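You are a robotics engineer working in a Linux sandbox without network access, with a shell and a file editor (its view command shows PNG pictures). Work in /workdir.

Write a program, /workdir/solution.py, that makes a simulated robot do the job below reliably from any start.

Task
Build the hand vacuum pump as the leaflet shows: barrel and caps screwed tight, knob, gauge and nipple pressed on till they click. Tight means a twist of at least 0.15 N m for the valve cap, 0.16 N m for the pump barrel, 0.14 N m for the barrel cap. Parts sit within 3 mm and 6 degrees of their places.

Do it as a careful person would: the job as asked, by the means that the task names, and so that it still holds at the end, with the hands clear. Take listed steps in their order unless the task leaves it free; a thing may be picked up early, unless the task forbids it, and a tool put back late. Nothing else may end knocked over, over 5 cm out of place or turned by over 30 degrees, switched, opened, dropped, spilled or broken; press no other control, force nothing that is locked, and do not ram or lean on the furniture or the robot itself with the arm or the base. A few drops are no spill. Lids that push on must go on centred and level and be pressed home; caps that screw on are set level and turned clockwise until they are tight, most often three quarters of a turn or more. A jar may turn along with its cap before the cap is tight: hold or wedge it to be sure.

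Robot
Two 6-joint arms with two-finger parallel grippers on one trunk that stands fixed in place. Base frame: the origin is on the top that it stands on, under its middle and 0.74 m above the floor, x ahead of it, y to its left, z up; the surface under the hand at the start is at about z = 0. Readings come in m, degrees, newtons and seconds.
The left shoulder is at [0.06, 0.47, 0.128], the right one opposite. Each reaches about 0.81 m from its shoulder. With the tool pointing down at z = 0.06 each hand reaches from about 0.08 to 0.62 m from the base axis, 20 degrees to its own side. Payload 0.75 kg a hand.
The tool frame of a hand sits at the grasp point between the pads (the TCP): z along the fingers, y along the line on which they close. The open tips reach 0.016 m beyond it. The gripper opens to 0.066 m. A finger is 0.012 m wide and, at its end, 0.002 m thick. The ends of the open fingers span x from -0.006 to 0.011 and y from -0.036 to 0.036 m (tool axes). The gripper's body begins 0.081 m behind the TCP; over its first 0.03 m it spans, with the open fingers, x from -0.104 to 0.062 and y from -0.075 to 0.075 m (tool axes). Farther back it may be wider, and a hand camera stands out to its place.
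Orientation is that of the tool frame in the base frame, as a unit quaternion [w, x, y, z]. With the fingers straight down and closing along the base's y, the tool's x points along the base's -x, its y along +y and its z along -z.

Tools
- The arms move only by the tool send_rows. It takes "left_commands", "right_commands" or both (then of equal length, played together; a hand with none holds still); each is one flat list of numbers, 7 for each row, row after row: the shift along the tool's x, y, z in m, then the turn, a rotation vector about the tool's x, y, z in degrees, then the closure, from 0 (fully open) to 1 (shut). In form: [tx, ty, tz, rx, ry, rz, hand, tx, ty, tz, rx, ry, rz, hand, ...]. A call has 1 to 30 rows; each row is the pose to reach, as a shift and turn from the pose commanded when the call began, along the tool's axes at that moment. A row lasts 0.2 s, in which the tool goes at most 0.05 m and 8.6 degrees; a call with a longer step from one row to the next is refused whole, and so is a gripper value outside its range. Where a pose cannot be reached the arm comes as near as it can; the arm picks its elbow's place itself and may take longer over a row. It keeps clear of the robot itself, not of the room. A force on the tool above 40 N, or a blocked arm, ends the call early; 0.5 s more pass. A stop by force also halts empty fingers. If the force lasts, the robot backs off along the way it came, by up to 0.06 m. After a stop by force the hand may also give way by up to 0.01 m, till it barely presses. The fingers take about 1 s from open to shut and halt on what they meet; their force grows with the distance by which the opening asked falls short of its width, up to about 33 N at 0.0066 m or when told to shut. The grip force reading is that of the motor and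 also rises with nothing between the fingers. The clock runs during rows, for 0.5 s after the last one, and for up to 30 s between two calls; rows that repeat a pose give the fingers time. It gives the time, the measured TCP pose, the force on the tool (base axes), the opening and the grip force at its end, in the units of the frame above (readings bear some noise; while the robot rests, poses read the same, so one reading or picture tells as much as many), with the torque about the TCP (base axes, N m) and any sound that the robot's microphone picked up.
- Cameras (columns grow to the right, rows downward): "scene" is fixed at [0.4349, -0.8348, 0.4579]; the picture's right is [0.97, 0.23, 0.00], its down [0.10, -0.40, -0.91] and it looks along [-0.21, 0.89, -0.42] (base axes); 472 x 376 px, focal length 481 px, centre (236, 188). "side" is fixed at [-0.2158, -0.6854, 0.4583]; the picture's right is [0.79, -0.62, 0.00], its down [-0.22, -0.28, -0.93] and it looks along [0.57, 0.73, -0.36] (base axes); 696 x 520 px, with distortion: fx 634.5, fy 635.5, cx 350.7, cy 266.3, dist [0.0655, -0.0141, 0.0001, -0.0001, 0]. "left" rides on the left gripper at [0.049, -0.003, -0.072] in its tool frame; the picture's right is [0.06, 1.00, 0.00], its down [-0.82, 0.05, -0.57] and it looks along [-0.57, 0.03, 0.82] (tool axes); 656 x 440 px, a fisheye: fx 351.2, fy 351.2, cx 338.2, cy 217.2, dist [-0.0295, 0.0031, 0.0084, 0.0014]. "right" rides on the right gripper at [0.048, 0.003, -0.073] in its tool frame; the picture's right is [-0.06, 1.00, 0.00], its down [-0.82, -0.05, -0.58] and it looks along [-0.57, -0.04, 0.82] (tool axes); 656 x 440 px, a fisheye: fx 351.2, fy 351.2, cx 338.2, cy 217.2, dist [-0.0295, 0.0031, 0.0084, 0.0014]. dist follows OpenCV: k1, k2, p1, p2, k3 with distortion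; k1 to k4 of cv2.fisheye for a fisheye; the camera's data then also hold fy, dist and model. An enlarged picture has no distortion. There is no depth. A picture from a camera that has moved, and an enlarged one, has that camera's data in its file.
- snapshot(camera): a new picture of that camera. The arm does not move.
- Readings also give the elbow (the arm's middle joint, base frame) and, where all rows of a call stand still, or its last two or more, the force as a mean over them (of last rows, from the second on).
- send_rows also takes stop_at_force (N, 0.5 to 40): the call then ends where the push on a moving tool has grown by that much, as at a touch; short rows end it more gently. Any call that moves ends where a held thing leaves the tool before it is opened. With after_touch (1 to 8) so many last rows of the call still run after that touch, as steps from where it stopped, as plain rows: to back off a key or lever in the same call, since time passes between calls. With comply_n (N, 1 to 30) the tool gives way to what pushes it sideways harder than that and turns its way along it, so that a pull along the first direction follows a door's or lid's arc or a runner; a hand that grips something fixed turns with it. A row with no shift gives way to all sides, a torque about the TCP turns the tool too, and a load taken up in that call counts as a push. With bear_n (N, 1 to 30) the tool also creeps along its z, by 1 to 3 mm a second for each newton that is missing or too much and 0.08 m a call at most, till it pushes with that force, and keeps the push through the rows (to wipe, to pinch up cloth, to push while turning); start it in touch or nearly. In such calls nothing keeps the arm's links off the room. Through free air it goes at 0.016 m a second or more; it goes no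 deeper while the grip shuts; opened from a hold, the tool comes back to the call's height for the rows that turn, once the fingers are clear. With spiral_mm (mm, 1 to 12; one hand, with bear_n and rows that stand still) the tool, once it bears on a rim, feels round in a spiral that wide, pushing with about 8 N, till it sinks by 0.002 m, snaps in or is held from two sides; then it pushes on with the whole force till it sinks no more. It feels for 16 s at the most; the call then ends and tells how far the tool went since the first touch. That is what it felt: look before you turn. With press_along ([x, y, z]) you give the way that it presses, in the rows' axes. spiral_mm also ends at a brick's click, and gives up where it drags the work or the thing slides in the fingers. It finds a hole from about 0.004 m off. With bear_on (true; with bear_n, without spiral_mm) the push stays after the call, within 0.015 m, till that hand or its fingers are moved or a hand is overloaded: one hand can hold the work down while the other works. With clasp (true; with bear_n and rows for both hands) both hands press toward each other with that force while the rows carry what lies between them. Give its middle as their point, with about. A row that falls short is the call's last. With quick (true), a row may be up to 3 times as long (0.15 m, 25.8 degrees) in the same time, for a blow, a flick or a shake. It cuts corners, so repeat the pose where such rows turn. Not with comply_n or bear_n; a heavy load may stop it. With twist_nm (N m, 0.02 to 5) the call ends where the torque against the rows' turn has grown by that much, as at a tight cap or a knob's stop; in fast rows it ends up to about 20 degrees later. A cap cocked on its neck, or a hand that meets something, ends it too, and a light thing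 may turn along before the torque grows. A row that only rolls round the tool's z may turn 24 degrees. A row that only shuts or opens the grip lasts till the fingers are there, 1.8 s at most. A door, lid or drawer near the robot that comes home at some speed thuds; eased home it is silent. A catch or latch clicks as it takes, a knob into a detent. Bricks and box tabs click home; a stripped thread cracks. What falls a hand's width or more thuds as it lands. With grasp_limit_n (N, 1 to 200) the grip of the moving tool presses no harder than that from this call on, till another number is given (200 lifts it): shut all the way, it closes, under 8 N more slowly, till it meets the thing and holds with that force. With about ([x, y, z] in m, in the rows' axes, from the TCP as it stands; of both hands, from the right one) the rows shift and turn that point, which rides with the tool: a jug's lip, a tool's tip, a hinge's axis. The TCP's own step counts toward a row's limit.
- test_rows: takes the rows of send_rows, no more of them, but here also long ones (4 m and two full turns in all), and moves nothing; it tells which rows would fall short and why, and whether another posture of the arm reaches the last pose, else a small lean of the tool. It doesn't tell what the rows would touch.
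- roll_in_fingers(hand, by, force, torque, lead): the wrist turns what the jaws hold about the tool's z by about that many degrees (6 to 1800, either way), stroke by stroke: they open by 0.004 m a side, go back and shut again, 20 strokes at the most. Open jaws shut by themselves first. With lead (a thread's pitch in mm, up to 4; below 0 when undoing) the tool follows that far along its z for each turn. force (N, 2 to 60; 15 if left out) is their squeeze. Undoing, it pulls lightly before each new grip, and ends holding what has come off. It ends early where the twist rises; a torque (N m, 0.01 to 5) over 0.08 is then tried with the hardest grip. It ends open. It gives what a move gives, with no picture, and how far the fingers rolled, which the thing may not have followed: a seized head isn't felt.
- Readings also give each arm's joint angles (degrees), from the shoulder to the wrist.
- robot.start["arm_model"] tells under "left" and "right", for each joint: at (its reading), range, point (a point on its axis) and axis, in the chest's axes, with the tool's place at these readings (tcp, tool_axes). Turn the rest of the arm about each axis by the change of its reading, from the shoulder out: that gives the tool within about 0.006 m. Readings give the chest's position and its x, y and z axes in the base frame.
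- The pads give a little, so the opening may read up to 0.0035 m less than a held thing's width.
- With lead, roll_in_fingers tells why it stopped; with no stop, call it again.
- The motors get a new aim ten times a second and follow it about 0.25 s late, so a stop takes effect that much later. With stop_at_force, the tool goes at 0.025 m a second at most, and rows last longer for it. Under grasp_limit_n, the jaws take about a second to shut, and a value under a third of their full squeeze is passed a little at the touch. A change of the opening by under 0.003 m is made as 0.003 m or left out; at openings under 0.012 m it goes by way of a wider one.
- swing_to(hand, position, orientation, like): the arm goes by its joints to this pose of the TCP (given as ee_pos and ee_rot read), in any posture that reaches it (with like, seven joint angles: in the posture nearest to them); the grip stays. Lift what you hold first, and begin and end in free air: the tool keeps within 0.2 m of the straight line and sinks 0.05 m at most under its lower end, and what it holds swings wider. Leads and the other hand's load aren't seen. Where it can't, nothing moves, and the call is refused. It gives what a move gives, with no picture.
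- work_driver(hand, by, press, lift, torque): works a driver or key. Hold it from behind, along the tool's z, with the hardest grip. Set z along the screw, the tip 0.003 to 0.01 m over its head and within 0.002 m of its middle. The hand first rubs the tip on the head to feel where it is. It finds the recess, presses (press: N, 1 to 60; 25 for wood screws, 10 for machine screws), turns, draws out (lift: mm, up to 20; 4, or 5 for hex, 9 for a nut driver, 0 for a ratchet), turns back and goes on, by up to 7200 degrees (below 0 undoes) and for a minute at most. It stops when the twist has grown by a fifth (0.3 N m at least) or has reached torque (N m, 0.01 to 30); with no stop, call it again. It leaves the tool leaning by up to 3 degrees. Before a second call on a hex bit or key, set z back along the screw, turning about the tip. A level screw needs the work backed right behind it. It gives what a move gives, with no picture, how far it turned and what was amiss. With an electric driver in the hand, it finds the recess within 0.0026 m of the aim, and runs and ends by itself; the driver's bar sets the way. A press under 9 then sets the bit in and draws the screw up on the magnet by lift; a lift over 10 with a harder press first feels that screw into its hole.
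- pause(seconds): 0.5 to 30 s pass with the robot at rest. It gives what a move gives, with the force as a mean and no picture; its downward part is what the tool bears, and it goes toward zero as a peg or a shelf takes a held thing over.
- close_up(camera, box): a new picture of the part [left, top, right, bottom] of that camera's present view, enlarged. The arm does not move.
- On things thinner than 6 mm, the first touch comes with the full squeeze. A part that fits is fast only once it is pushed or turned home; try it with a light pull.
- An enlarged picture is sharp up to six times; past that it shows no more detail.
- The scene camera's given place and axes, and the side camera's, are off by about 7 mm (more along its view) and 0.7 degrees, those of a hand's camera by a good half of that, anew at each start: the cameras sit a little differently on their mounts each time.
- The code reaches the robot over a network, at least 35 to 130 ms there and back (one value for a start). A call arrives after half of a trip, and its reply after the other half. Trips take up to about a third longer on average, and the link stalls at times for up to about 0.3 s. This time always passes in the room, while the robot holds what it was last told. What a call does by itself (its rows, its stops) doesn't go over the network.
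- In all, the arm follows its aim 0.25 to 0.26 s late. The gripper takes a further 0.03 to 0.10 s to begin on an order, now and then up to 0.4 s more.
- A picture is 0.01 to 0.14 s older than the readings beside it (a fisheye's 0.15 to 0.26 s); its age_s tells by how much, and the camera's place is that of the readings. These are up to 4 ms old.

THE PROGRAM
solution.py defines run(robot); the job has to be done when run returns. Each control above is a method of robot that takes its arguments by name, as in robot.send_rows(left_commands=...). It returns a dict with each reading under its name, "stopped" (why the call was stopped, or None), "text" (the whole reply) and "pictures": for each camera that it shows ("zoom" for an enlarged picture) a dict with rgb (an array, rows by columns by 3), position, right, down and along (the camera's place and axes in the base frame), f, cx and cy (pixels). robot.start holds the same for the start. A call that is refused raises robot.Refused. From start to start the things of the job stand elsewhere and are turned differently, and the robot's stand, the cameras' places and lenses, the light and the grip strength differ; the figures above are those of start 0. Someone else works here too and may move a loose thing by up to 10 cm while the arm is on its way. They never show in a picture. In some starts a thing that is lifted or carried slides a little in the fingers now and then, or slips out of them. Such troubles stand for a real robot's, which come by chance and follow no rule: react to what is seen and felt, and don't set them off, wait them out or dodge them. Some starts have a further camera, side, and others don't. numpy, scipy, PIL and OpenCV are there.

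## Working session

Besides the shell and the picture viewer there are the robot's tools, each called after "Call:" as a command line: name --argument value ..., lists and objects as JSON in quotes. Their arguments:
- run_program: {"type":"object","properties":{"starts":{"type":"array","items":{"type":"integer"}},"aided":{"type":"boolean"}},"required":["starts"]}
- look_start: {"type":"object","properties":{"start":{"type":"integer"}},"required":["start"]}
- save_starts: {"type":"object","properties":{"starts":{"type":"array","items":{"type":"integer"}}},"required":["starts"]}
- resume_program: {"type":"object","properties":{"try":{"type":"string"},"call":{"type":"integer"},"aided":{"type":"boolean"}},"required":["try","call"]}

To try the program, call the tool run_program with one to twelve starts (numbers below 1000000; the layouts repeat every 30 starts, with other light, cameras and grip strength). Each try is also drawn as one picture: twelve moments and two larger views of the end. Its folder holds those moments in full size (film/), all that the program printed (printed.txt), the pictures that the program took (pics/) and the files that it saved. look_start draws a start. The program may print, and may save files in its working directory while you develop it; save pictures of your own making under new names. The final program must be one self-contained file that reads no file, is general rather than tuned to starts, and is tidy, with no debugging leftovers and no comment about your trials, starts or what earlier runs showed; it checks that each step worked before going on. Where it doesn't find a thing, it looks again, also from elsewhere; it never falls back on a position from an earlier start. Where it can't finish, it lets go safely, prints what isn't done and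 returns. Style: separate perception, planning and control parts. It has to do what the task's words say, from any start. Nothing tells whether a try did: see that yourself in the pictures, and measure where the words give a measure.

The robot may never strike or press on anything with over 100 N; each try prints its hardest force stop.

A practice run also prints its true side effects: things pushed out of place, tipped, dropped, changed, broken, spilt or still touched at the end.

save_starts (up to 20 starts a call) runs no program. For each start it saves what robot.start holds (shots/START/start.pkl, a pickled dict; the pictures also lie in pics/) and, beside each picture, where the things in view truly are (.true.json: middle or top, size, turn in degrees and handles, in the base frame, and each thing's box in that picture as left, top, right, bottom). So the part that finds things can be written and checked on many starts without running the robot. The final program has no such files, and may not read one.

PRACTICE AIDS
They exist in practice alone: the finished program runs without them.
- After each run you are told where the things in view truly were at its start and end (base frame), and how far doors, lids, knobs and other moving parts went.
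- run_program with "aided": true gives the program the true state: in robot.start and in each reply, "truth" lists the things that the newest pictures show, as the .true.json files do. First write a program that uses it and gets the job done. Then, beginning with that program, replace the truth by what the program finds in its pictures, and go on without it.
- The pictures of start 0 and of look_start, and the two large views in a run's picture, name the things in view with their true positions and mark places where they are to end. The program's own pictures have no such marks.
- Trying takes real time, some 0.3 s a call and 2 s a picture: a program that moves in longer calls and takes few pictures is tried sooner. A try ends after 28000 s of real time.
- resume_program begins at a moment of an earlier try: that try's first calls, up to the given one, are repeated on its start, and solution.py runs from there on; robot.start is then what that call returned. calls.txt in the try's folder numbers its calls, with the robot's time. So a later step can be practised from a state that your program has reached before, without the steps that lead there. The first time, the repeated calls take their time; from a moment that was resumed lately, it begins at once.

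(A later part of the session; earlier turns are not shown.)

```bash
cd /workdir; cat src/a_geometry.py src/b_shapes.py
```

```text
"""Builds the hand vacuum pump of the leaflet with two arms and their hand cameras.

Perception fits the outlines of the known parts to the pictures and calibrates both arms on the
pump's foot.  Planning chooses arms, grasps and collision-free routes.  Control moves the soft,
rubbing joints precisely.  The job at the end of the file ties these together, step by step.
Lengths are in metres and angles in radians unless a name or comment says otherwise.
"""
import collections
import functools
import itertools
from dataclasses import dataclass, replace

import cv2
import numpy as np
from numpy.linalg import inv, norm
from scipy.spatial.transform import Rotation

MM = 0.001
DEG = np.pi / 180
UP = np.array([0.0, 0.0, 1.0])
SIDES = ("left", "right")


class Trouble(Exception):
    """Something could not be done in the way it was tried."""


class Surprise(Trouble):
    """Something has moved or slipped."""


# ======================================================================================
# Geometry
# ======================================================================================

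def rotation(vector):
    return Rotation.from_rotvec(vector).as_matrix()


def rotation_vector(matrix):
    return Rotation.from_matrix(matrix).as_rotvec()


def pose(position=(0, 0, 0), axes=np.eye(3)):
    result = np.eye(4)
    result[:3, :3], result[:3, 3] = axes, position
    return result


def motion(six):
    """The pose of a shift and a rotation vector."""
    return pose(six[:3], rotation(six[3:]))


def motion_vector(transform):
    return np.r_[transform[:3, 3], rotation_vector(transform[:3, :3])]


def raised(transform, height):
    return pose(UP * height) @ transform


def distance(first, second):
    return norm((first - second)[:3, 3])


def between(first, last, share):
    return first @ motion(motion_vector(inv(first) @ last) * share)


def apply(transform, points):
    return np.asarray(points) @ transform[:3, :3].T + transform[:3, 3]


def adjoint(transform):
    """Carries small motions from the transform's own frame into its parent frame."""
    axes, position = transform[:3, :3], transform[:3, 3]
    return np.block([[axes, np.cross(position, axes.T).T], [np.zeros((3, 3)), axes]])


def orthonormal(matrix):
    left, _, right = np.linalg.svd(matrix)
    return left @ right


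def unit(vectors):
    return vectors / np.maximum(norm(vectors, axis=-1, keepdims=True), 1e-12)


def heading(angle):
    return np.stack([np.cos(angle), np.sin(angle), np.zeros_like(angle)], -1)


def wrapped(angle):
    return (angle + np.pi) % (2 * np.pi) - np.pi


def tilt_of(transform):
    return np.arccos(np.clip(transform[2, 2], -1, 1))


def azimuth_of(transform):
    """The way to whose left the y axis points."""
    return np.arctan2(-transform[0, 1], transform[1, 1])


def leaning(azimuth, tilt):
    """Axes whose z leans by the tilt toward the azimuth, and whose y is level."""
    return Rotation.from_euler("ZY", np.stack(np.broadcast_arrays(azimuth, tilt), -1)).as_matrix()


def ramp(values, zero, one):
    return np.clip((values - zero) / (one - zero), 0, 1)


def clearance(points, pillars):
    """For each set of points, its least distance from upright cylinders, given as x, y, radius and top."""
    least = np.full(len(points), np.inf)
    for x, y, radius, top in pillars:
        beside = np.maximum(0, np.hypot(points[..., 0] - x, points[..., 1] - y) - radius)
        least = np.minimum(least, np.hypot(beside, np.maximum(0, points[..., 2] - top)).min(1))
    return least


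# ======================================================================================
# The pump: shapes of its parts and the leaflet's steps
# ======================================================================================

@dataclass
class Marks:
    """Points on a shape: outline points, with the ways along and out, or spots of colour."""
    points: np.ndarray
    along: np.ndarray
    outward: np.ndarray
    colour: np.ndarray

    @classmethod
    def of(cls, points, along, outward, colour):
        points, along, outward = np.broadcast_arrays(points, along, outward)
        return cls(points, along, outward, np.broadcast_to(colour, len(points)))

    @classmethod
    def join(cls, many):
        return cls(*map(np.concatenate, zip(*(vars(marks).values() for marks in many))))

    def __len__(self):
        return len(self.points)

    def __getitem__(self, chosen):
        return Marks(*(array[chosen] for array in vars(self).values()))

    def moved(self, transform):
        turn = transform[:3, :3].T
        return Marks(apply(transform, self.points), self.along @ turn, self.outward @ turn, self.colour)

    def thinned(self, count):
        return self[np.linspace(0, len(self) - 1, min(count, len(self))).astype(int)]


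def spokes(radius, spacing=1.2 * MM):
    count = max(16, int(2 * np.pi * radius / spacing))
    return heading(np.linspace(0, 2 * np.pi, count, endpoint=False))


def circle(centre, radius, colour):
    out = spokes(radius)
    return Marks.of(centre + out * radius, np.cross(UP, out), out, colour)


def line(start, end, outward, colour, spacing=1.2 * MM):
    count = max(1, int(norm(end - start) / spacing))
    shares = (np.arange(count)[:, None] + 0.5) / count
    return Marks.of(start + shares * (end - start), unit(end - start), outward, colour)


class Lathe:
    """A round body.  Its profile runs in mm from the bottom's middle, out and up, to the top's
    middle, as (radius, height); a colour named among the corners holds from there on."""

    def __init__(self, *profile):
        corners, self.colours, colour = [(0, 0)], [], None
        for entry in profile:
            if isinstance(entry, str):
                colour = entry
            else:
                corners.append(entry)
                self.colours.append(colour)
        self.radii, self.heights = np.array(corners, float).T * MM
        self.normals = unit(np.stack([np.diff(self.heights), -np.diff(self.radii)], 1))
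        self.radius, self.height = self.radii.max(), self.heights.max()

    def resting(self, point, azimuth=0.0, tilt=0.0):
        """Its pose when it leans toward the azimuth, with its middle over the point and its lowest rim as high."""
        axes, lowest = leaning(azimuth, tilt), (self.heights * np.cos(tilt) - self.radii * abs(np.sin(tilt))).min()
        return pose(point - axes[:, 2] * [1, 1, 0] * self.height / 2 - UP * lowest, axes)

    def hides(self, points, eye):
        """Which of the points lie behind this body, as seen from the eye."""
        skin = 0.2 * MM
        walls = np.diff(self.heights) > 1e-6
        low, high = self.heights[:-1][walls], self.heights[1:][walls]
        slope = np.diff(self.radii)[walls] / (high - low)
        ray = eye - points
        rise = np.where(abs(ray[:, 2:]) < 1e-9, 1e-9, ray[:, 2:])
        enter, leave = np.sort([(low + skin - points[:, 2:]) / rise,
                                (high - skin - points[:, 2:]) / rise], axis=0).clip(0, 1)
        radius, growth = self.radii[:-1][walls] - skin + slope * (points[:, 2:] - low), slope * rise
        a = (ray[:, :2] ** 2).sum(1, keepdims=True) - growth ** 2
        b = (points[:, :2] * ray[:, :2]).sum(1, keepdims=True) - radius * growth
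        c = (points[:, :2] ** 2).sum(1, keepdims=True) - radius ** 2
        deepest = np.clip(-b / np.where(abs(a) < 1e-12, 1e-12, a), enter, leave)
        inside = np.min([a * t * t + 2 * b * t + c for t in (enter, leave, deepest)], axis=0) < 0
        return (inside & (leave > enter)).any(1)

    def faces(self, band, out, points, eye):
        """How squarely a band of the profile faces the eye at these points."""
        return (unit(eye - points) * (out * self.normals[band, 0] + UP * self.normals[band, 1])).sum(1)

    def outline(self, eye):
        """The silhouette and the borders between colours that the eye sees."""
        found = []
        for band in range(1, len(self.normals)):
            radius, height = self.radii[band], self.heights[band]
            before, after = self.normals[band - 1], self.normals[band]
            ring = circle(UP * height, radius, self.colours[band])
            out = ring.outward
            sees_before, sees_after = (self.faces(k, out, ring.points, eye) > 0 for k in (band - 1, band))
            if before[0] * after[1] > before[1] * after[0]:
                mean = before + after
                found.append(Marks(ring.points, ring.along, out * mean[0] + UP * mean[1],
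                                   np.where(sees_after, self.colours[band], self.colours[band - 1])
                                   )[sees_before != sees_after])
            if self.colours[band] != self.colours[band - 1]:
                found.append(Marks.of(ring.points, ring.along, UP * before[0] - out * before[1],
                                      self.colours[band - 1])[sees_before & sees_after])
            if after[0] > 1e-3:
                grazing = (radius - after[1] * (eye[2] - height) / after[0]) / max(norm(eye[:2]), 1e-9)
                for side in (1, -1) if abs(grazing) < 1 else ():
                    out = heading(np.arctan2(eye[1], eye[0]) + side * np.arccos(grazing))
                    found.append(line(out * radius + UP * height,
                                      out * self.radii[band + 1] + UP * self.heights[band + 1],
                                      out * after[0] + UP * after[1], self.colours[band]))
        marks = Marks.join(found)
        return marks[~self.hides(marks.points, eye)]

    def spots(self, eye):
        """Spots spread over the surface that the eye sees well."""
        found = []
        for band, colour in enumerate(self.colours):
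            ends = np.stack([self.radii, self.heights], 1)[band:band + 2]
            count = round(norm(ends[1] - ends[0]) / (2.5 * MM))
            for share in (np.arange(count) + 0.5) / max(count, 1) if colour != "hollow" else ():
                radius, height = ends[0] + share * (ends[1] - ends[0])
                out = spokes(radius, 2.5 * MM)
                points = out * radius + UP * height
                found.append(Marks.of(points, np.cross(UP, out), UP, colour)[self.faces(band, out, points, eye) > 0.45])
        marks = Marks.join(found)
        return marks[~self.hides(marks.points, eye)]


@dataclass(frozen=True, eq=False)
class Part:
    name: str
    shape: Lathe
    grip_width: float
    grip_height: float          # of the fingertips over the part's bottom
    lying: float = 90 * DEG     # its tilt when it has fallen over

    @property
    def waists(self):
        """How far from its bottom it may be gripped when it has fallen over, the best place first."""
        best = min(self.grip_height + 11 * MM, 0.65 * self.shape.height)
        return (best, best + 15 * MM, best - 25 * MM) if self.grip_height > 45 * MM else (best,)

    @property
    def opening(self):
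        """How wide the fingers open to pass over it."""
        return min(2 * self.shape.radius, self.grip_width + 6 * MM) + 16 * MM

    @property
    def top(self):
        """The part as shut fingers on its top take it."""
        return replace(self, grip_width=0.0, grip_height=self.shape.height)

    @property
    def ends(self):
        """The part as the fingers take it by its ends when it has fallen over."""
        length, radius = self.shape.height, self.shape.radius
        span = length * np.sin(self.lying) / 2 + radius * abs(np.cos(self.lying))
        shape = Lathe("steel", *np.array([(span, 0), (span, 2 * radius), (0, 2 * radius)]) / MM)
        return Part(self.name, shape, length, max(3.5 * MM, radius - 9 * MM))


def valve(name, colour):
    return Part(name, Lathe(colour, (6, 0), (7.53, 2.1), (7.53, 12), "black", (7.53, 14.3), colour,
                            (7.53, 24.2), (6, 26.3), (0, 26.3)), 15 * MM, 17.5 * MM)


INLET_VALVE = valve("inlet valve", "red")
OUTLET_VALVE = valve("outlet valve", "blue")
VALVE_CAP = Part("valve cap", Lathe(
    "hollow", (12.5, 0), "brass", (15.98, 0), (15.98, 23.5), (15.64, 23.6), (15.64, 26.75), (13, 28.6), (7, 29.1),
    (0, 29.4)), 32 * MM, 13 * MM)
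FILTER = Part("air filter", Lathe(
    "cream", (9.7, 0), (11.8, 1.65), (11.8, 22.1), (9, 26.2), (0, 26.2)), 23.6 * MM, 13 * MM)
SPRING = Part("piston spring", Lathe(
    "hollow", (13, 0), "coil", (13.7, 0), (14.9, 1.1), (14.9, 39.6), (14.6, 41), (12.8, 41), "hollow",
    (0, 41)), 31 * MM, 14 * MM)
BARREL = Part("pump barrel", Lathe(
    "hollow", (17.5, 0), "black", (23.45, 0), (23.45, 16.4), (21.2, 16.4), "steel", (21.2, 89.1),
    (19, 90.3), (16.86, 90.3), "hollow", (0, 90.3)), 42.4 * MM, 50 * MM, 92 * DEG)
PISTON = Part("piston", Lathe(
    "black", (16.1, 0), (16.62, 2.3), (16.62, 5.9), "orange", (16.62, 9.3), "black", (16.62, 14.1),
    (6, 14.1), "steel", (6, 59.8), (4.5, 59.8), (4.5, 71.7), (3.3, 73.4), (0, 73.4)), 12 * MM, 39 * MM, 102 * DEG)
BARREL_CAP = Part("barrel cap", Lathe(
    "hollow", (22, 0), "black", (26, 0), (26.26, 18.95), (25.45, 19.8), (8.25, 19.8), "hollow",
    (0, 19.8)), 52.4 * MM, 6 * MM)
KNOB = Part("pump knob", Lathe(
    "hollow", (4.8, 0), "red", (11.5, 0), (12.05, 0.55), (12.05, 13.7), (20.08, 17.9), (20.08, 28.15),
    (13, 34.2), (0, 34.2)), 40 * MM, 10 * MM, 66 * DEG)
NIPPLE = Part("hose nipple", Lathe(
    "hollow", (4.3, 0), "orange", (11.04, 0), (11.04, 17.8), (4.15, 21.7), (4.15, 31), (3.2, 34.8),
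    (0, 34.8)), 22 * MM, 6.5 * MM)
GAUGE = Part("vacuum gauge", Lathe(
    "hollow", (4.3, 0), "brass", (10.35, 0), (11.06, 0.7), (11.06, 15.5), "steel", (18.7, 15.5), (19.97, 15.9),
    (19.97, 27.6), (18.3, 29.7), "white", (0, 29.7)), 40 * MM, 9 * MM, 61 * DEG)

TRAY_FLOOR, TRAY_RIM = 4 * MM, 11 * MM
PLATE = np.array([98.0, 58.8, 18.0]) * MM       # half length, half width and height
IN_PORT, OUT_PORT, MIDDLE, NIPPLE_SPIGOT, GAUGE_SPIGOT = np.array(
    [(-68.1, 23, 0), (68.1, 23, 0), (0, 19, 0), (-38.85, -36.92, 0), (38.85, -36.92, 0)]) * MM


@dataclass(frozen=True, eq=False)
class Step:
    """Heights are those of the part's bottom over the table, on the axis of its site."""
    part: Part
    site: np.ndarray
    fastening: str              # "set", "push", "screw" or "click"
    clear: float                # over the highest thing at the site
    rim: float                  # where it catches if it is off centre
    rest: float                 # where it rests before it is fastened
    home: float

    @property
    def entered(self):
        """Lower than this, the part is past the rim."""
        return self.rim - min(6 * MM, (self.rim - self.rest) / 2)


def step(part, site, fastening, *heights):
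    return Step(part, site, fastening, *np.array(heights) * MM)


STEPS = (
    step(INLET_VALVE, IN_PORT, "set", 31.5, 31.5, 18, 18),
    step(OUTLET_VALVE, OUT_PORT, "set", 31.5, 31.5, 18, 18),
    step(VALVE_CAP, IN_PORT, "screw", 43.6, 31.3, 24, 20),
    step(VALVE_CAP, OUT_PORT, "screw", 43.6, 31.3, 24, 20),
    step(FILTER, MIDDLE, "push", 33.7, 33.7, 24.5, 18),
    step(SPRING, MIDDLE, "set", 44.5, 44.5, 34, 34),
    step(BARREL, MIDDLE, "screw", 76, 33.6, 24, 18),
    step(PISTON, MIDDLE, "push", 108.2, 108.2, 76, 76),
    step(BARREL_CAP, MIDDLE, "screw", 149.3, 107, 102.3, 96),
    step(KNOB, MIDDLE, "click", 149.3, 149.3, 138.5, 136),
    step(NIPPLE, NIPPLE_SPIGOT, "click", 37.5, 37.5, 25, 24),
    step(GAUGE, GAUGE_SPIGOT, "click", 37.5, 37.5, 25, 24),
)


@dataclass(eq=False)
class Body:
    """A round body somewhere."""
    shape: Lathe
    pose: np.ndarray

    def outline(self, eye):
        return self.shape.outline(apply(inv(self.pose), eye)).moved(self.pose)

    def spots(self, eye):
        return self.shape.spots(apply(inv(self.pose), eye)).moved(self.pose)

    def hides(self, points, eye):
        back = inv(self.pose)
        return self.shape.hides(apply(back, points), apply(back, eye))

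    def hull(self):
        """Points on the rims of the cylinder around it."""
        rim = spokes(self.shape.radius, 10 * MM) * self.shape.radius
        return apply(self.pose, np.vstack([rim, rim + UP * self.shape.height]))

    @property
    def middle(self):
        return apply(self.pose, UP * self.shape.height / 2)

    @property
    def axis(self):
        return self.pose[:3, 2]

    @property
    def azimuth(self):
        """The way toward which it leans."""
        return np.arctan2(self.axis[1], self.axis[0])

    @property
    def upright(self):
        return tilt_of(self.pose) < 6 * DEG

    @property
    def lowest(self):
        return self.pose[2, 3] - self.shape.resting(np.zeros(3), tilt=tilt_of(self.pose))[2, 3]

    def turned_to(self, axis):
        """The same body at the same place, with this axis; one that is nearly plumb is taken as plumb."""
        tilt = np.arccos(np.clip(axis[2], -1, 1))
        plumb = np.sin(tilt) < np.sin(16 * DEG)
        axes = leaning(0, np.pi * (axis[2] < 0)) if plumb else leaning(np.arctan2(axis[1], axis[0]), tilt)
        return replace(self, pose=pose(self.middle - axes[:, 2] * self.shape.height / 2, axes))

    @property
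    def pillar(self):
        """The upright cylinder around it, as x, y, radius and top."""
        hull = self.hull()
        return *self.middle[:2], norm((hull - self.middle)[:, :2], axis=1).max(), hull[:, 2].max()


def boss(site, radius, height, bore):
    return Body(Lathe("brass", (radius, 0), (radius, height - 0.9), (radius - 0.9, height), (bore, height),
                      "hollow", (0, height)), pose(site + UP * PLATE[2]))


class Foot:
    """The green plate with its brass bosses, and the parts that stand firmly on it."""
    RING, NUT, NUT_HEIGHT, FILLET = 21 * MM, 7.7 * MM, 6.25 * MM, 5 * MM
    RINGS = ((IN_PORT, "red"), (OUT_PORT, "blue"))
    SPREAD = np.array(list(itertools.product((-1, -0.5, 0, 0.5, 1), (-1, 0, 1), [1]))) * PLATE

    def __init__(self):
        spigot = Lathe("brass", (4, 0), (4, 10.25), (2.8, 11.45), (0, 11.45))
        self.bodies = [boss(IN_PORT, 11.46, 13.5, 8.9), boss(OUT_PORT, 11.46, 13.5, 8.9),
                       boss(MIDDLE, 16.42, 15.65, 13.24),
                       *(Body(spigot, pose(site + UP * (PLATE[2] + self.NUT_HEIGHT)))
                         for site in (NIPPLE_SPIGOT, GAUGE_SPIGOT))]
        self.loose_bodies = []

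    def plate_outline(self, eye):
        """The rounded top edges that the eye looks over; the sides that face it fade into their shadows."""
        for out in heading(np.arange(4) * np.pi / 2):
            along = np.cross(UP, out)
            reach, length = abs(out) @ PLATE, abs(along) @ PLATE - 6 * MM
            axis = out * (reach - self.FILLET) + UP * (PLATE[2] - self.FILLET)
            sight = np.array([(eye - axis) @ out, (eye - axis) @ UP])
            angle = np.arctan2(sight[1], sight[0]) - np.arccos(min(1, self.FILLET / norm(sight)))
            normal = out * np.cos(angle) + UP * np.sin(angle)
            middle = axis + normal * self.FILLET
            if angle > 0:
                yield line(middle - along * length, middle + along * length, normal, "green", 2 * MM)

    def nut_outline(self, site, eye):
        for out in heading(np.arange(6) * np.pi / 3):
            middle, half = site + out * self.NUT + UP * PLATE[2], np.cross(UP, out) * self.NUT * 0.46
            if (eye - middle) @ out < 0:
                middle = middle + UP * self.NUT_HEIGHT
            yield line(middle - half, middle + half, out, "brass")

    def hides(self, points, eye):
        return np.any([body.hides(points, eye) for body in self.bodies + self.loose_bodies], axis=0)

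    def outline(self, eye):
        marks = Marks.join([*self.plate_outline(eye), *self.nut_outline(NIPPLE_SPIGOT, eye),
                            *self.nut_outline(GAUGE_SPIGOT, eye), *(body.outline(eye) for body in self.bodies),
                            *(circle(site + UP * PLATE[2], self.RING, colour) for site, colour in self.RINGS)])
        return marks[~self.hides(marks.points, eye)]
```

```bash
cd /workdir; cat src/g_job.py
```

```text
# ======================================================================================
# Looking about
# ======================================================================================

FAIR_MATCH, GOOD_MATCH, SURE_MATCH = 0.5, 0.63, 0.71


class Watch:
    """Takes the hands' cameras to where they see well, and keeps the scene up to date."""

    def __init__(self, arms, scene, start):
        self.arms, self.scene, self.calibration = arms, scene, scene.calibration
        self.lenses = {arm.side: arm.view(start["pictures"][arm.side]) for arm in arms}

    def look_from(self, arm, tool):
        self.arms.move(arm, tool)
        if arm.closure > 0 and not arm.load:
            arm.set_opening(FULL_OPENING)
        return arm.look()

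    def sweep(self, arm):
        """Views of the arm's half of the table."""
        outward = arm.chain.outward
        for y in (0.04, 0.15, 0.26, 0.37, 0.48):
            yield self.look_from(arm, pose((0.28, y * outward, 0.23), hand_axes(-outward * np.pi / 2, -8 * DEG)))

    def lookouts(self, points):
        """Views of some points from several sides, each by the nearer arm if it can."""
        middle = points.mean(0)
        for turn in np.array([0, 80, -80]) * DEG:
            for arm in sorted(self.arms, key=lambda arm: norm(middle - arm.chain.shoulder)):
                tool = plan_lookout(arm.chain, self.lenses[arm.side], points, [turn], -8 * DEG,
                                    middle[2] + np.array([0.11, 0.15, 0.2]), self.scene.surroundings())
                if tool is not None:
                    yield self.look_from(arm, tool)
                    break

    def views_around(self, place, reach):
        """Views of what lies within reach of a place, if there is one, and then of the whole table."""
        if place is not None:
            yield from self.lookouts(place[:3, 3] * [1, 1, 0] + 0.01 * UP + spokes(reach, reach) * reach)
        for side in reversed(SIDES):
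            yield from self.sweep(self.arms[side])

    def measure(self, view, shape, guess, shifts, blockers=()):
        """Fits a round body near a guessed pose, give or take the level shifts (mm), in the view and then in an
        enlarged picture.  It changes its tilt only if that matches clearly better.  Gives the body and its match."""
        model, yaw = Body(shape, pose()), 0.01 + 10 * np.sin(tilt_of(guess))
        level = adjoint(inv(guess) @ pose(Body(shape, guess).middle, leaning(azimuth_of(guess), 0)))
        priors = [level @ spread_of(shifts, (tilt, tilt, yaw)) @ level.T for tilt in (0.25, 6)]
        roughs = [fit_outline(view, model, guess, prior, (5, 3.5, 2.2, 1.5), blockers) for prior in priors]
        if not roughs[0].length:
            return Body(shape, guess), 0.0
        close = self.arms[view.side].look_closely(view, np.vstack([Body(shape, rough.pose).hull() for rough in roughs]))
        bodies = [Body(shape, fit_outline(close, model, guess, prior, (2, 1.2, 0.7, 0.5), blockers, rough.pose).pose)
                  for prior, rough in zip(priors, roughs)]
        matches = [resemblance(close, body, blockers) for body in bodies]
        best = int(matches[1] > matches[0] + 0.15)
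        trace('examine', view=close, pose=bodies[best].pose, guess=guess, shifts=shifts, radius=shape.radius, height=shape.height, match=matches)  #DEV
        return bodies[best], matches[best]

    def examine(self, view, shape, guesses, shifts, blockers=()):
        """Measures near one guess after the other till it matches well; a later one has to match clearly better."""
        best, best_match = self.measure(view, shape, guesses[0], shifts, blockers)
        for guess in guesses[1:]:
            if best_match < GOOD_MATCH:
                body, match = self.measure(view, shape, guess, shifts, blockers)
                note('    other guess %.2f against %.2f' % (match, best_match), (body.middle - best.middle) / MM)  #DEV
                if match > best_match + 0.12:
                    best, best_match = body, match
        return best, best_match

    def see_foot(self, view):
        """Updates the calibration from the foot in this view, wherever it stands; tells if it was seen."""
        load = self.arms[view.side].load
        fit = fit_foot(view, self.scene, [Body(load.shape, view.tool @ load.pose)] if load else [])
        if fit:
            self.calibration.update(view, fit)
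        else: note('FOOT NOT SEEN')  #DEV
        return fit is not None

    def find_foot(self):
        place = self.calibration.foot if self.calibration.knows_foot else None
        if not any(map(self.see_foot, self.views_around(place, 0.12))):
            raise Trouble("the pump's foot wasn't found")

    def see_site(self, view):
        """Takes the foot's place from this view above all, for work at one of its sites."""
        before = apply(self.calibration.foot, Foot.SPREAD)
        self.calibration.loosen_foot(MM, 0.3 * DEG)
        if not self.see_foot(view):
            self.find_foot()
            raise Trouble("the pump's foot was out of sight")
        if norm(apply(self.calibration.foot, Foot.SPREAD) - before, axis=1).max() > 15 * MM:
            raise Surprise("the pump's foot had moved")

    def see_load(self, view):
        """Measures how the load sits in the fingers.  Gives how far it has slid down in them."""
        arm = self.arms[view.side]
        before = Body(arm.load.shape, view.tool @ arm.load.pose)
        guesses = [raised(before.pose, -slide) for slide in np.arange(0, arm.room_to_slide + MM, 6 * MM)]
        body, match = self.examine(view, before.shape, guesses, (2.5, 1, 2.5))
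        change = motion_vector(inv(before.pose) @ body.pose); note('in hand', arm.load.part.name, 'match %.2f' % match, change[:3] / MM, change[3:5] / DEG)  #DEV
        if match < FAIR_MATCH:
            return 0.0
        arm.load.pose = inv(view.tool) @ body.pose
        return before.middle[2] - body.middle[2]

    def calibrate(self, arm):
        """Looks at the foot with the wrist in several postures."""
        for turn, pitch in ((-135, 0), (-70, -12), (0, 25), (0, -15), (70, 12), (135, 0)):
            tool = plan_lookout(arm.chain, self.lenses[arm.side], apply(self.calibration.foot, Foot.SPREAD),
                                [turn * DEG], pitch * DEG, (0.15, 0.2, 0.25), self.scene.surroundings())
            if tool is not None:
                self.see_foot(self.look_from(arm, tool))
            else: note('no lookout', turn, pitch)  #DEV
        c = self.calibration; note('state', arm.side, c.offsets(arm.side) / DEG, c.state[c.MOUNT[arm.side]][:3] / MM, c.state[c.MOUNT[arm.side]][3:] / DEG, 'foot', c.state[24:26] / MM, c.state[26] / DEG)  #DEV

    def spot_standing(self, view):
        """Seeks all lost parts upright beside the foot, and looks closely at each likely place.  It takes in those
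        that show beyond doubt, and gives the other sightings, each as its merit, the part and its body."""
        ground = Ground(view, TRAY_FLOOR, MM)
        places = [pose(tile) for tile in ground.tiles()]
        candidates = [(score, part, body) for part in dict.fromkeys(item.part for item in self.scene.lost())
                      for score, body in ground.search(part.shape, places)[:8]]
        for score, part, body in sorted(candidates, key=lambda candidate: -candidate[0]):
            if self.scene.lacks(part, body):
                measured, match = self.measure(view, part.shape, body.pose, (6, 6, 2.5))
                merit = (score + match - tilt_of(measured.pose)) / 2
                note('candidate', part.name, 'score %.2f match %.2f' % (score, match), body.pose[:3, 3] / MM, nearest_truth(body), 'tilt %.0f' % (tilt_of(measured.pose) / DEG))  #DEV
                if merit > SURE_MATCH:
                    self.scene.add(part, body)
                elif match > GOOD_MATCH:
                    yield merit, part, body

    def is_illusion(self, view, body):
        """Whether a body would be inside something or mostly behind it, or would hide something in plain sight."""
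        others = self.scene.bodies()
        return self.scene.is_taken(body) or view.shows(body.outline(view.eye).points, others).mean() < 0.5 or any(
            body.hides(other.spots(view.eye).points, view.eye).mean() > 0.5
            and self.measure(view, other.shape, other.pose, (6, 6, 2.5))[1] > GOOD_MATCH for other in others)

    def spot_stray(self, view, item):
        """Seeks a lost item however it stands or lies; tells if it was found."""
        found = []
        for rough in search_stray(Ground(view, TRAY_FLOOR, MM), item.part, self.scene):
            ends = [self.measure(view, item.shape, rough.turned_to(axis).pose, (6, 6, 5), self.scene.bodies())
                    for axis in (rough.axis, -rough.axis)]
            for body, match in ends: note('stray', item.part.name, 'match %.2f' % match, len(body.outline(view.eye)), body.middle / MM, body.axis, nearest_truth(body)) if match > FAIR_MATCH else 0  #DEV
            # A mouth that faces the camera adds to the outline, so the end that explains more of it is the right one.
            body, match = max(ends, key=lambda end: (end[1] + 0.02 * end[0].axis[2]) * len(end[0].outline(view.eye)) ** 0.5)
            if match > GOOD_MATCH:
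                found.append((match + 0.03 * abs(body.axis[2]), body))
        for _, body in sorted(found, key=lambda entry: -entry[0]):
            if not self.is_illusion(view, body):
                item.pose, item.lost = plausible_pose(body, view), False
                return True
            note('illusion', body.middle / MM)  #DEV
        return False

    def survey(self):
        """Finds the foot, calibrates both arms on it, and takes stock of the parts."""
        self.find_foot()
        for side in reversed(SIDES):
            self.calibrate(self.arms[side])
        doubtful = []
        for view in itertools.chain(*map(self.sweep, self.arms)):
            doubtful += self.spot_standing(view)
            if not self.scene.lost():
                break
        self.scene.take_stock(doubtful)
        note('STOCK front %.3f' % self.scene.front, [(i.part.name, 'LOST' if i.lost else nearest_truth(i)[5:]) for i in self.scene.items])  #DEV

    def spot_unmoved(self, view, item):
        """Takes in a lost item again if the view shows it standing where it was."""
        if item.upright and view.shows(item.hull()).mean() > 0.6:
            body, match = self.measure(view, item.shape, item.pose, (6, 6, 2.5), self.scene.bodies())
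            note('unmoved?', item.part.name, 'match %.2f' % match, (body.middle - item.middle) / MM, nearest_truth(body))  #DEV
            if match > GOOD_MATCH and body.upright:
                item.pose, item.lost = plausible_pose(body, view), False

    def seek(self, item):
        """Looks for a lost item, first around where it was; tells if it was found."""
        for view in self.views_around(item.pose, 0.09):
            for other in self.scene.unsure():
                if other.part is not item.part:
                    self.spot_unmoved(view, other)
            if self.spot_stray(view, item):
                return True
        return False

    def locate(self, part):
        """The part of this kind that is nearest to the foot.  One that has gone astray is sought first, and so is
        any other that may be in the way there."""
        for item in self.scene.lost(part):
            if (item.pose is not None or not self.scene.found(part)) and not self.seek(item):
                raise Trouble(f"the {part.name} wasn't found")
        item = min(self.scene.found(part), key=lambda item: norm(item.middle - self.calibration.foot[:3, 3]))
        for other in self.scene.unsure():
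            if other.lost and norm(other.middle - item.middle) < 0.12 and not self.seek(other):
                other.pose = None
        return item

    def confirm(self, arm, item):
        """Measures anew where an item is; it has to be about where it was."""
        view, before = arm.look(), Body(item.shape, item.pose)
        _, body = Ground(view, item.lowest, MM).best_near(item.shape, item.pose)
        body, match = self.measure(view, item.shape, body.pose, (6, 6, 2.5), self.scene.bodies(item))
        note('confirm', item.part.name, 'match %.2f' % match, (body.pose - item.pose)[:3, 3] / MM, body.pose[:3, 3] / MM, 'tilt %.1f' % (tilt_of(body.pose) / DEG), nearest_truth(body))  #DEV
        item.lost = match < FAIR_MATCH
        if not item.lost:
            item.pose = plausible_pose(body, view)
        if item.lost or norm(item.middle - before.middle) > 15 * MM or item.axis @ before.axis < np.cos(14 * DEG):
            raise Surprise(f"the {item.part.name} wasn't where it had been")

    def inspect(self, step, expected, limit):
        """Tells if a part is seen to sit level at its site, lower than the limit.  If it isn't even past the
        site's rim, it counts as a loose part again."""
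        fitted, askew, entered = self.scene.fitted(step), None, False
        heights = [expected, *(at for at in np.arange(step.home, step.rim + MM, 6 * MM) if abs(at - expected) > 3 * MM)]
        around = step if step.fastening in ("screw", "click") else None
        hull = Body(fitted.shape, self.scene.site(step, expected)).hull()
        convincing = FAIR_MATCH if step.part is PISTON else GOOD_MATCH      # only the piston's rod shows
        for view in itertools.chain([self.arms.active.look()], self.lookouts(hull)):
            self.see_foot(view)
            blockers = [body for body in self.scene.bodies(step=around) if body.shape is not fitted.shape]
            body, match = self.examine(view, fitted.shape, [self.scene.site(step, at) for at in heights],
                                       (1.5, 1.5, 3), blockers)
            *aside, height = (body.pose - self.scene.site(step, 0))[:3, 3]
            note('CHECK', step.part.name, 'match %.2f' % match, np.array([*aside, height - expected]) / MM, 'tilt %.1f' % (tilt_of(body.pose) / DEG), nearest_truth(body))  #DEV
            if match > convincing and body.upright and norm(aside) < 4 * MM and height < step.entered:
                fitted.pose[2, 3], entered = height, True
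                if height < limit:
                    return True
            elif match > GOOD_MATCH:
                askew = plausible_pose(body, view)
        if not entered:
            self.scene.unfit(step, askew)
        return False


# ======================================================================================
# The job
# ======================================================================================

ATTEMPTS = 12                   # at each step
HOME = 2.5 * MM                 # how much too high a part that is home may seem
LEAD = 2 * MM / (360 * DEG)     # of the threads
TIGHT = 0.26                    # N m beyond the twist with which a thread runs
PECKS = np.vstack([np.zeros((2, 3)), heading(np.array([0, 180, 90, 270]) * DEG) * 1.5 * MM,
                   heading(np.array([45, 225, 135, 315]) * DEG) * 2.8 * MM])


class Builder:
    """Carries out the leaflet's steps."""

    def __init__(self, robot):
        self.scene = Scene(Calibration({side: Chain(robot.start, side) for side in SIDES}))
        self.arms = Arms(robot, self.scene)
        self.watch = Watch(self.arms, self.scene, robot.start)
        self.planner = Planner(self.scene, self.watch.lenses)

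    @property
    def clicked(self):
        return any(arm.heard_snap for arm in self.arms)

    def pick(self, arm, item, plan):
        relative, away = inv(item.pose) @ plan.grip, way_out(plan.part, pitch_of(plan.grip))
        arm.set_opening(plan.part.opening)
        self.arms.move(arm, backed(plan.grip, away + 30 * MM))
        self.watch.confirm(arm, item)
        arm.glide(backed(item.pose @ relative, away + 10 * MM))
        self.watch.confirm(arm, item)
        arm.approach(item.pose @ relative)
        if not arm.grip(plan.part):
            item.lost = True
            arm.let_go(plan.part)
            arm.back_off(plan.part)
            raise Trouble(f"the {item.part.name} wasn't gripped")
        note('gripped', item.part.name, '%.1f' % (arm.opening / MM))  #DEV
        self.scene.items.remove(item)
        arm.load = replace(item, pose=held_pose(arm.tool, item))
        arm.glide(raised(arm.tool, 21 * MM + max(0, -self.scene.air_under(item))))

    def release(self, arm):
        """Opens the fingers and backs away.  Gives the item, which is lost till it is seen to have settled."""
        part, place = arm.load.part, arm.tool @ arm.load.pose
        arm.let_go(part)
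        item = self.scene.drop(part, place)
        arm.back_off(part)
        return item

    def set_down(self, arm, place):
        self.arms.move(arm, backed(raised(place, 8 * MM) @ inv(arm.load.pose), 30 * MM))
        self.watch.see_load(arm.look())
        arm.lower(place, np.array([12, 5, 0, -4, -8]) * MM)
        item = self.release(arm)
        if item.upright:
            item.pose, item.lost = item.turned_to(UP).pose, False

    def take_bearings(self, arm):
        view = arm.look()
        self.watch.see_site(view)
        if self.watch.see_load(view) > 12 * MM:
            raise Surprise(f"the {arm.load.part.name} slid too far in the fingers")

    def insert(self, arm, step, azimuth):
        """Brings the load to its site and lowers it till it rests there.  Caught on a rim, it tries again beside."""
        def aim(height, offset=(0, 0, 0)):
            return pose(offset) @ self.scene.site(step, height, azimuth) @ inv(arm.load.pose)

        def height_now():
            return (arm.tool @ arm.load.pose)[2, 3]

        def is_over_site():
            return norm((arm.tool - aim(0))[:2, 3]) < 4.5 * MM

        stations = sorted({*np.arange(step.rest - 2 * MM, step.rim, 7 * MM), step.clear + 2 * MM, step.clear + 5 * MM,
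                           *np.arange(step.rim + 2 * MM, step.clear, 7 * MM)}, reverse=True)
        self.arms.move(arm, backed(aim(step.clear + 8 * MM), 30 * MM))
        self.take_bearings(arm)
        arm.glide(aim(step.clear + 10 * MM))
        for attempt, offset in enumerate(PECKS):
            self.take_bearings(arm)
            if arm.chain.leeway(aim(step.rest)) < 0:
                break
            arm.lower(pose(offset) @ self.scene.site(step, 0, azimuth), [at for at in stations if at < height_now() - MM])
            note('lowered', step.part.name, '%.1f' % (height_now() / MM), 'rest', step.rest / MM)  #DEV
            for force in range(4, 29 if step.fastening == "push" else 9, 4):
                if force > 4 + 2 * attempt and height_now() > step.rim - 2 * MM:
                    break
                arm.press(aim(0, offset), force, aim(step.rest + MM)[2, 3])
                if height_now() < min(step.rest + 3 * MM, step.entered):
                    break
            if height_now() < step.entered and is_over_site():
                note('seated', step.part.name, '%.1f' % (height_now() / MM), 'rest', step.rest / MM, 'attempt', attempt, 'force', force)  #DEV
                return
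            note('CAUGHT', step.part.name, '%.1f' % (height_now() / MM), 'rim', step.rim / MM, 'attempt', attempt, 'force', force)  #DEV
            arm.glide(aim(max(height_now(), step.rim - 4 * MM) + 12 * MM), free=6 * MM)
        raise Trouble(f"the {step.part.name} didn't go into its place")

    def seat(self, step):
        """Sets a part at its site: by way of a stand if it has fallen over, or is out of the fitting arm's reach."""
        for _ in range(5):
            if self.scene.fitted(step) and (self.clicked or self.watch.inspect(step, step.rest, step.entered)):
                return
            item = self.watch.locate(step.part)
            try:
                plan = self.planner.transfer(step, item) if item.upright else self.planner.righting(item)
            except Trouble:
                item.lost = True        # to be measured anew
                raise
            note('PLAN', step.part.name, plan.way[0], 'cost %.1f pitch %.0f take %.0f' % (plan.cost, plan.way[1] / DEG, azimuth_of(plan.grip) / DEG), 'ENDS' * (plan.part is not step.part), 'give %.0f' % (plan.azimuth / DEG) if plan.release is None else 'release %s tilt %.0f' % (plan.release[:3, 3] / MM, tilt_of(plan.release) / DEG))  #DEV
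            arm = self.arms[plan.way[0]]
            self.pick(arm, item, plan)
            if plan.release is not None:
                self.set_down(arm, plan.release)
                continue
            self.insert(arm, step, plan.azimuth)
            if step.fastening == "click":
                arm.press_till_snap(arm.tool, range(8, 25, 4), arm.tool[2, 3] - 6 * MM)
                note('CLICK', step.part.name, arm.heard_snap)  #DEV
            self.release(arm)
        raise Trouble(f"the {step.part.name} didn't stay in its place")

    def press_home(self, step):
        """Presses a part down with the shut fingertips."""
        plan = self.planner.pressing(step)
        note('PRESS', step.part.name, plan.way[0], plan.way[1] / DEG, plan.azimuth / DEG)  #DEV
        arm, height = self.arms[plan.way[0]], max(step.rest, self.scene.fitted(step).pose[2, 3])

        def touch(at):
            return grip_poses(plan.part, self.scene.site(step, at)[:3, 3], plan.azimuth, plan.way[1])[0]

        arm.set_opening(plan.part.opening)
        self.arms.move(arm, backed(touch(height), 30 * MM))
        self.watch.see_site(arm.look())
        arm.set_opening(0)
        arm.approach(backed(touch(height), 8 * MM))
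        arm.glide(touch(height + 3 * MM), free=0)
        arm.press_till_snap(touch(height), (4, 10, 17, 23, 28), touch(step.home - 6 * MM)[2, 3])
        arm.glide(raised(arm.tool, 3 * MM), free=0)
        arm.glide(backed(arm.tool, 30 * MM))
        arm.set_opening(step.part.opening)

    def screw(self, step):
        """Turns a part clockwise, stroke by stroke, till the twist rises well beyond that of its running thread."""
        plan = self.planner.screwing(step)
        (side, pitch), part, turned = plan.way, step.part, 0.0
        note('SCREW', side, 'cost %.1f' % plan.cost, np.array([pitch, plan.first, plan.last, plan.entry]) / DEG)  #DEV
        arm = self.arms[side]

        def grips(first, last, spacing, lead=0.0):
            azimuths = np.linspace(first, last, int(abs(last - first) / spacing) + 2)[1:]
            heights = np.maximum(step.home, step.rest - LEAD * turned - lead * (first - azimuths))
            return list(grip_poses(part, self.scene.site(step, 0)[:3, 3] + heights[:, None] * UP, azimuths, pitch))

        def azimuth_now():
            middle = (plan.first + plan.last) / 2
            return middle + wrapped(azimuth_of(arm.tool) - middle)

        arm.set_opening(part.opening)
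        self.arms.move(arm, backed(grips(plan.entry, plan.entry, 1)[0], way_out(part, pitch) + 25 * MM))
        self.watch.see_site(arm.look())
        arm.approach(grips(plan.entry, plan.entry, 1)[0])
        swing, stroke = (20 * DEG, 10 * DEG) if pitch == 0 else (8 * DEG, 8 * DEG)
        tight, running, stalls = False, [0.14], 0
        while not tight and turned < 6.5 * 360 * DEG and stalls < 6:
            arm.follow(grips(azimuth_now(), plan.first, swing))
            if not arm.grip(part):
                arm.set_opening(part.opening)
                break
            start = azimuth_now()
            stop = arm.follow(grips(start, plan.last, stroke, LEAD), free=0, twist_nm=0.12)
            turned += start - azimuth_now()
            note('  stroke', '%.0f' % (turned / DEG), 'twist %.2f' % arm.twist, 'w %.1f' % (arm.opening / MM), (arm.tool - grips(azimuth_now(), azimuth_now(), 1)[0])[:3, 3] / MM, stop)  #DEV
            if stop:
                end = max(plan.last - 4 * DEG, azimuth_now() - 27 * DEG)
                twist = np.median(running) + max(TIGHT - 0.02 * stalls, 0.2)
                tight, stalls = arm.turn_till(twist, grips(azimuth_now(), end, 3 * DEG)), stalls + 1
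                if tight: note('TIGHT', part.name, 'turned %.0f twist %.2f running %.2f' % (turned / DEG, arm.twist, np.median(running)))  #DEV
            else:
                running.append(arm.twist)
            arm.set_opening(part.opening)
        arm.follow(grips(azimuth_now(), plan.entry, swing))
        arm.back_off(part)
        if not tight:
            raise Trouble(f"the {part.name} didn't get tight")

    def fasten(self, step):
        """Takes a seated part home, unless it is there already."""
        lies_home = step.rest == step.home and self.scene.fitted(step).pose[2, 3] < step.home + HOME
        if step.fastening == "set" or lies_home or self.clicked:
            return
        (self.screw if step.fastening == "screw" else self.press_home)(step)
        if not (self.clicked if step.fastening == "click" else self.watch.inspect(step, step.home, step.home + HOME)):
            raise Trouble(f"the {step.part.name} didn't go home")

    def assemble(self, step, after_trouble):
        """Does a step.  After trouble with the barrel, the loose spring under it may have been knocked off."""
        if after_trouble and step.part is BARREL and not self.scene.fitted(step):
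            self.assemble(STEPS[STEPS.index(step) - 1], False)
        self.seat(step)
        self.fasten(step)
        self.scene.settle(step)

    def free_hands(self):
        """Puts down what the hands hold, or notes that it has fallen, and opens them."""
        for arm in self.arms:
            if arm.load:
                arm.wait()
                if arm.is_empty:
                    self.scene.doubt_near(self.scene.drop(arm.load.part, arm.tool @ arm.load.pose))
                    arm.load = None
                else:
                    self.set_down(arm, self.planner.putting_back(arm.side, arm.load))
            if arm.closure == 1:
                arm.set_opening(min(FULL_OPENING, arm.opening + 20 * MM))

    def persist(self, action):
        """Tries an action, which is told whether there has been trouble, till it works."""
        self.planner.failures.clear()
        for arm in self.arms:
            arm.heard_snap = False
        for attempt in range(ATTEMPTS):
            try:
                self.free_hands()
                return action(attempt > 0)
            except Trouble as trouble:
                note('TROUBLE', trouble)  #DEV
                if not isinstance(trouble, Surprise):
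                    self.planner.shun_last_way()
                if attempt == ATTEMPTS - 1:
                    raise

    def withdraw(self):
        for arm in self.arms:
            self.arms.park(arm)


def run(robot):
    builder, undone = Builder(robot), list(STEPS)
    try:
        builder.persist(lambda _: builder.watch.survey())
        while undone:
            builder.persist(functools.partial(builder.assemble, undone[0]))
            undone.pop(0)
    except Trouble as trouble:
        print(f"Stopped, since {trouble}.  Not done: " + ", ".join(step.part.name for step in undone) + ".")
    try:
        builder.persist(lambda _: builder.withdraw())
    except Trouble as trouble:
        print(f"The hands aren't clear, since {trouble}.")
```

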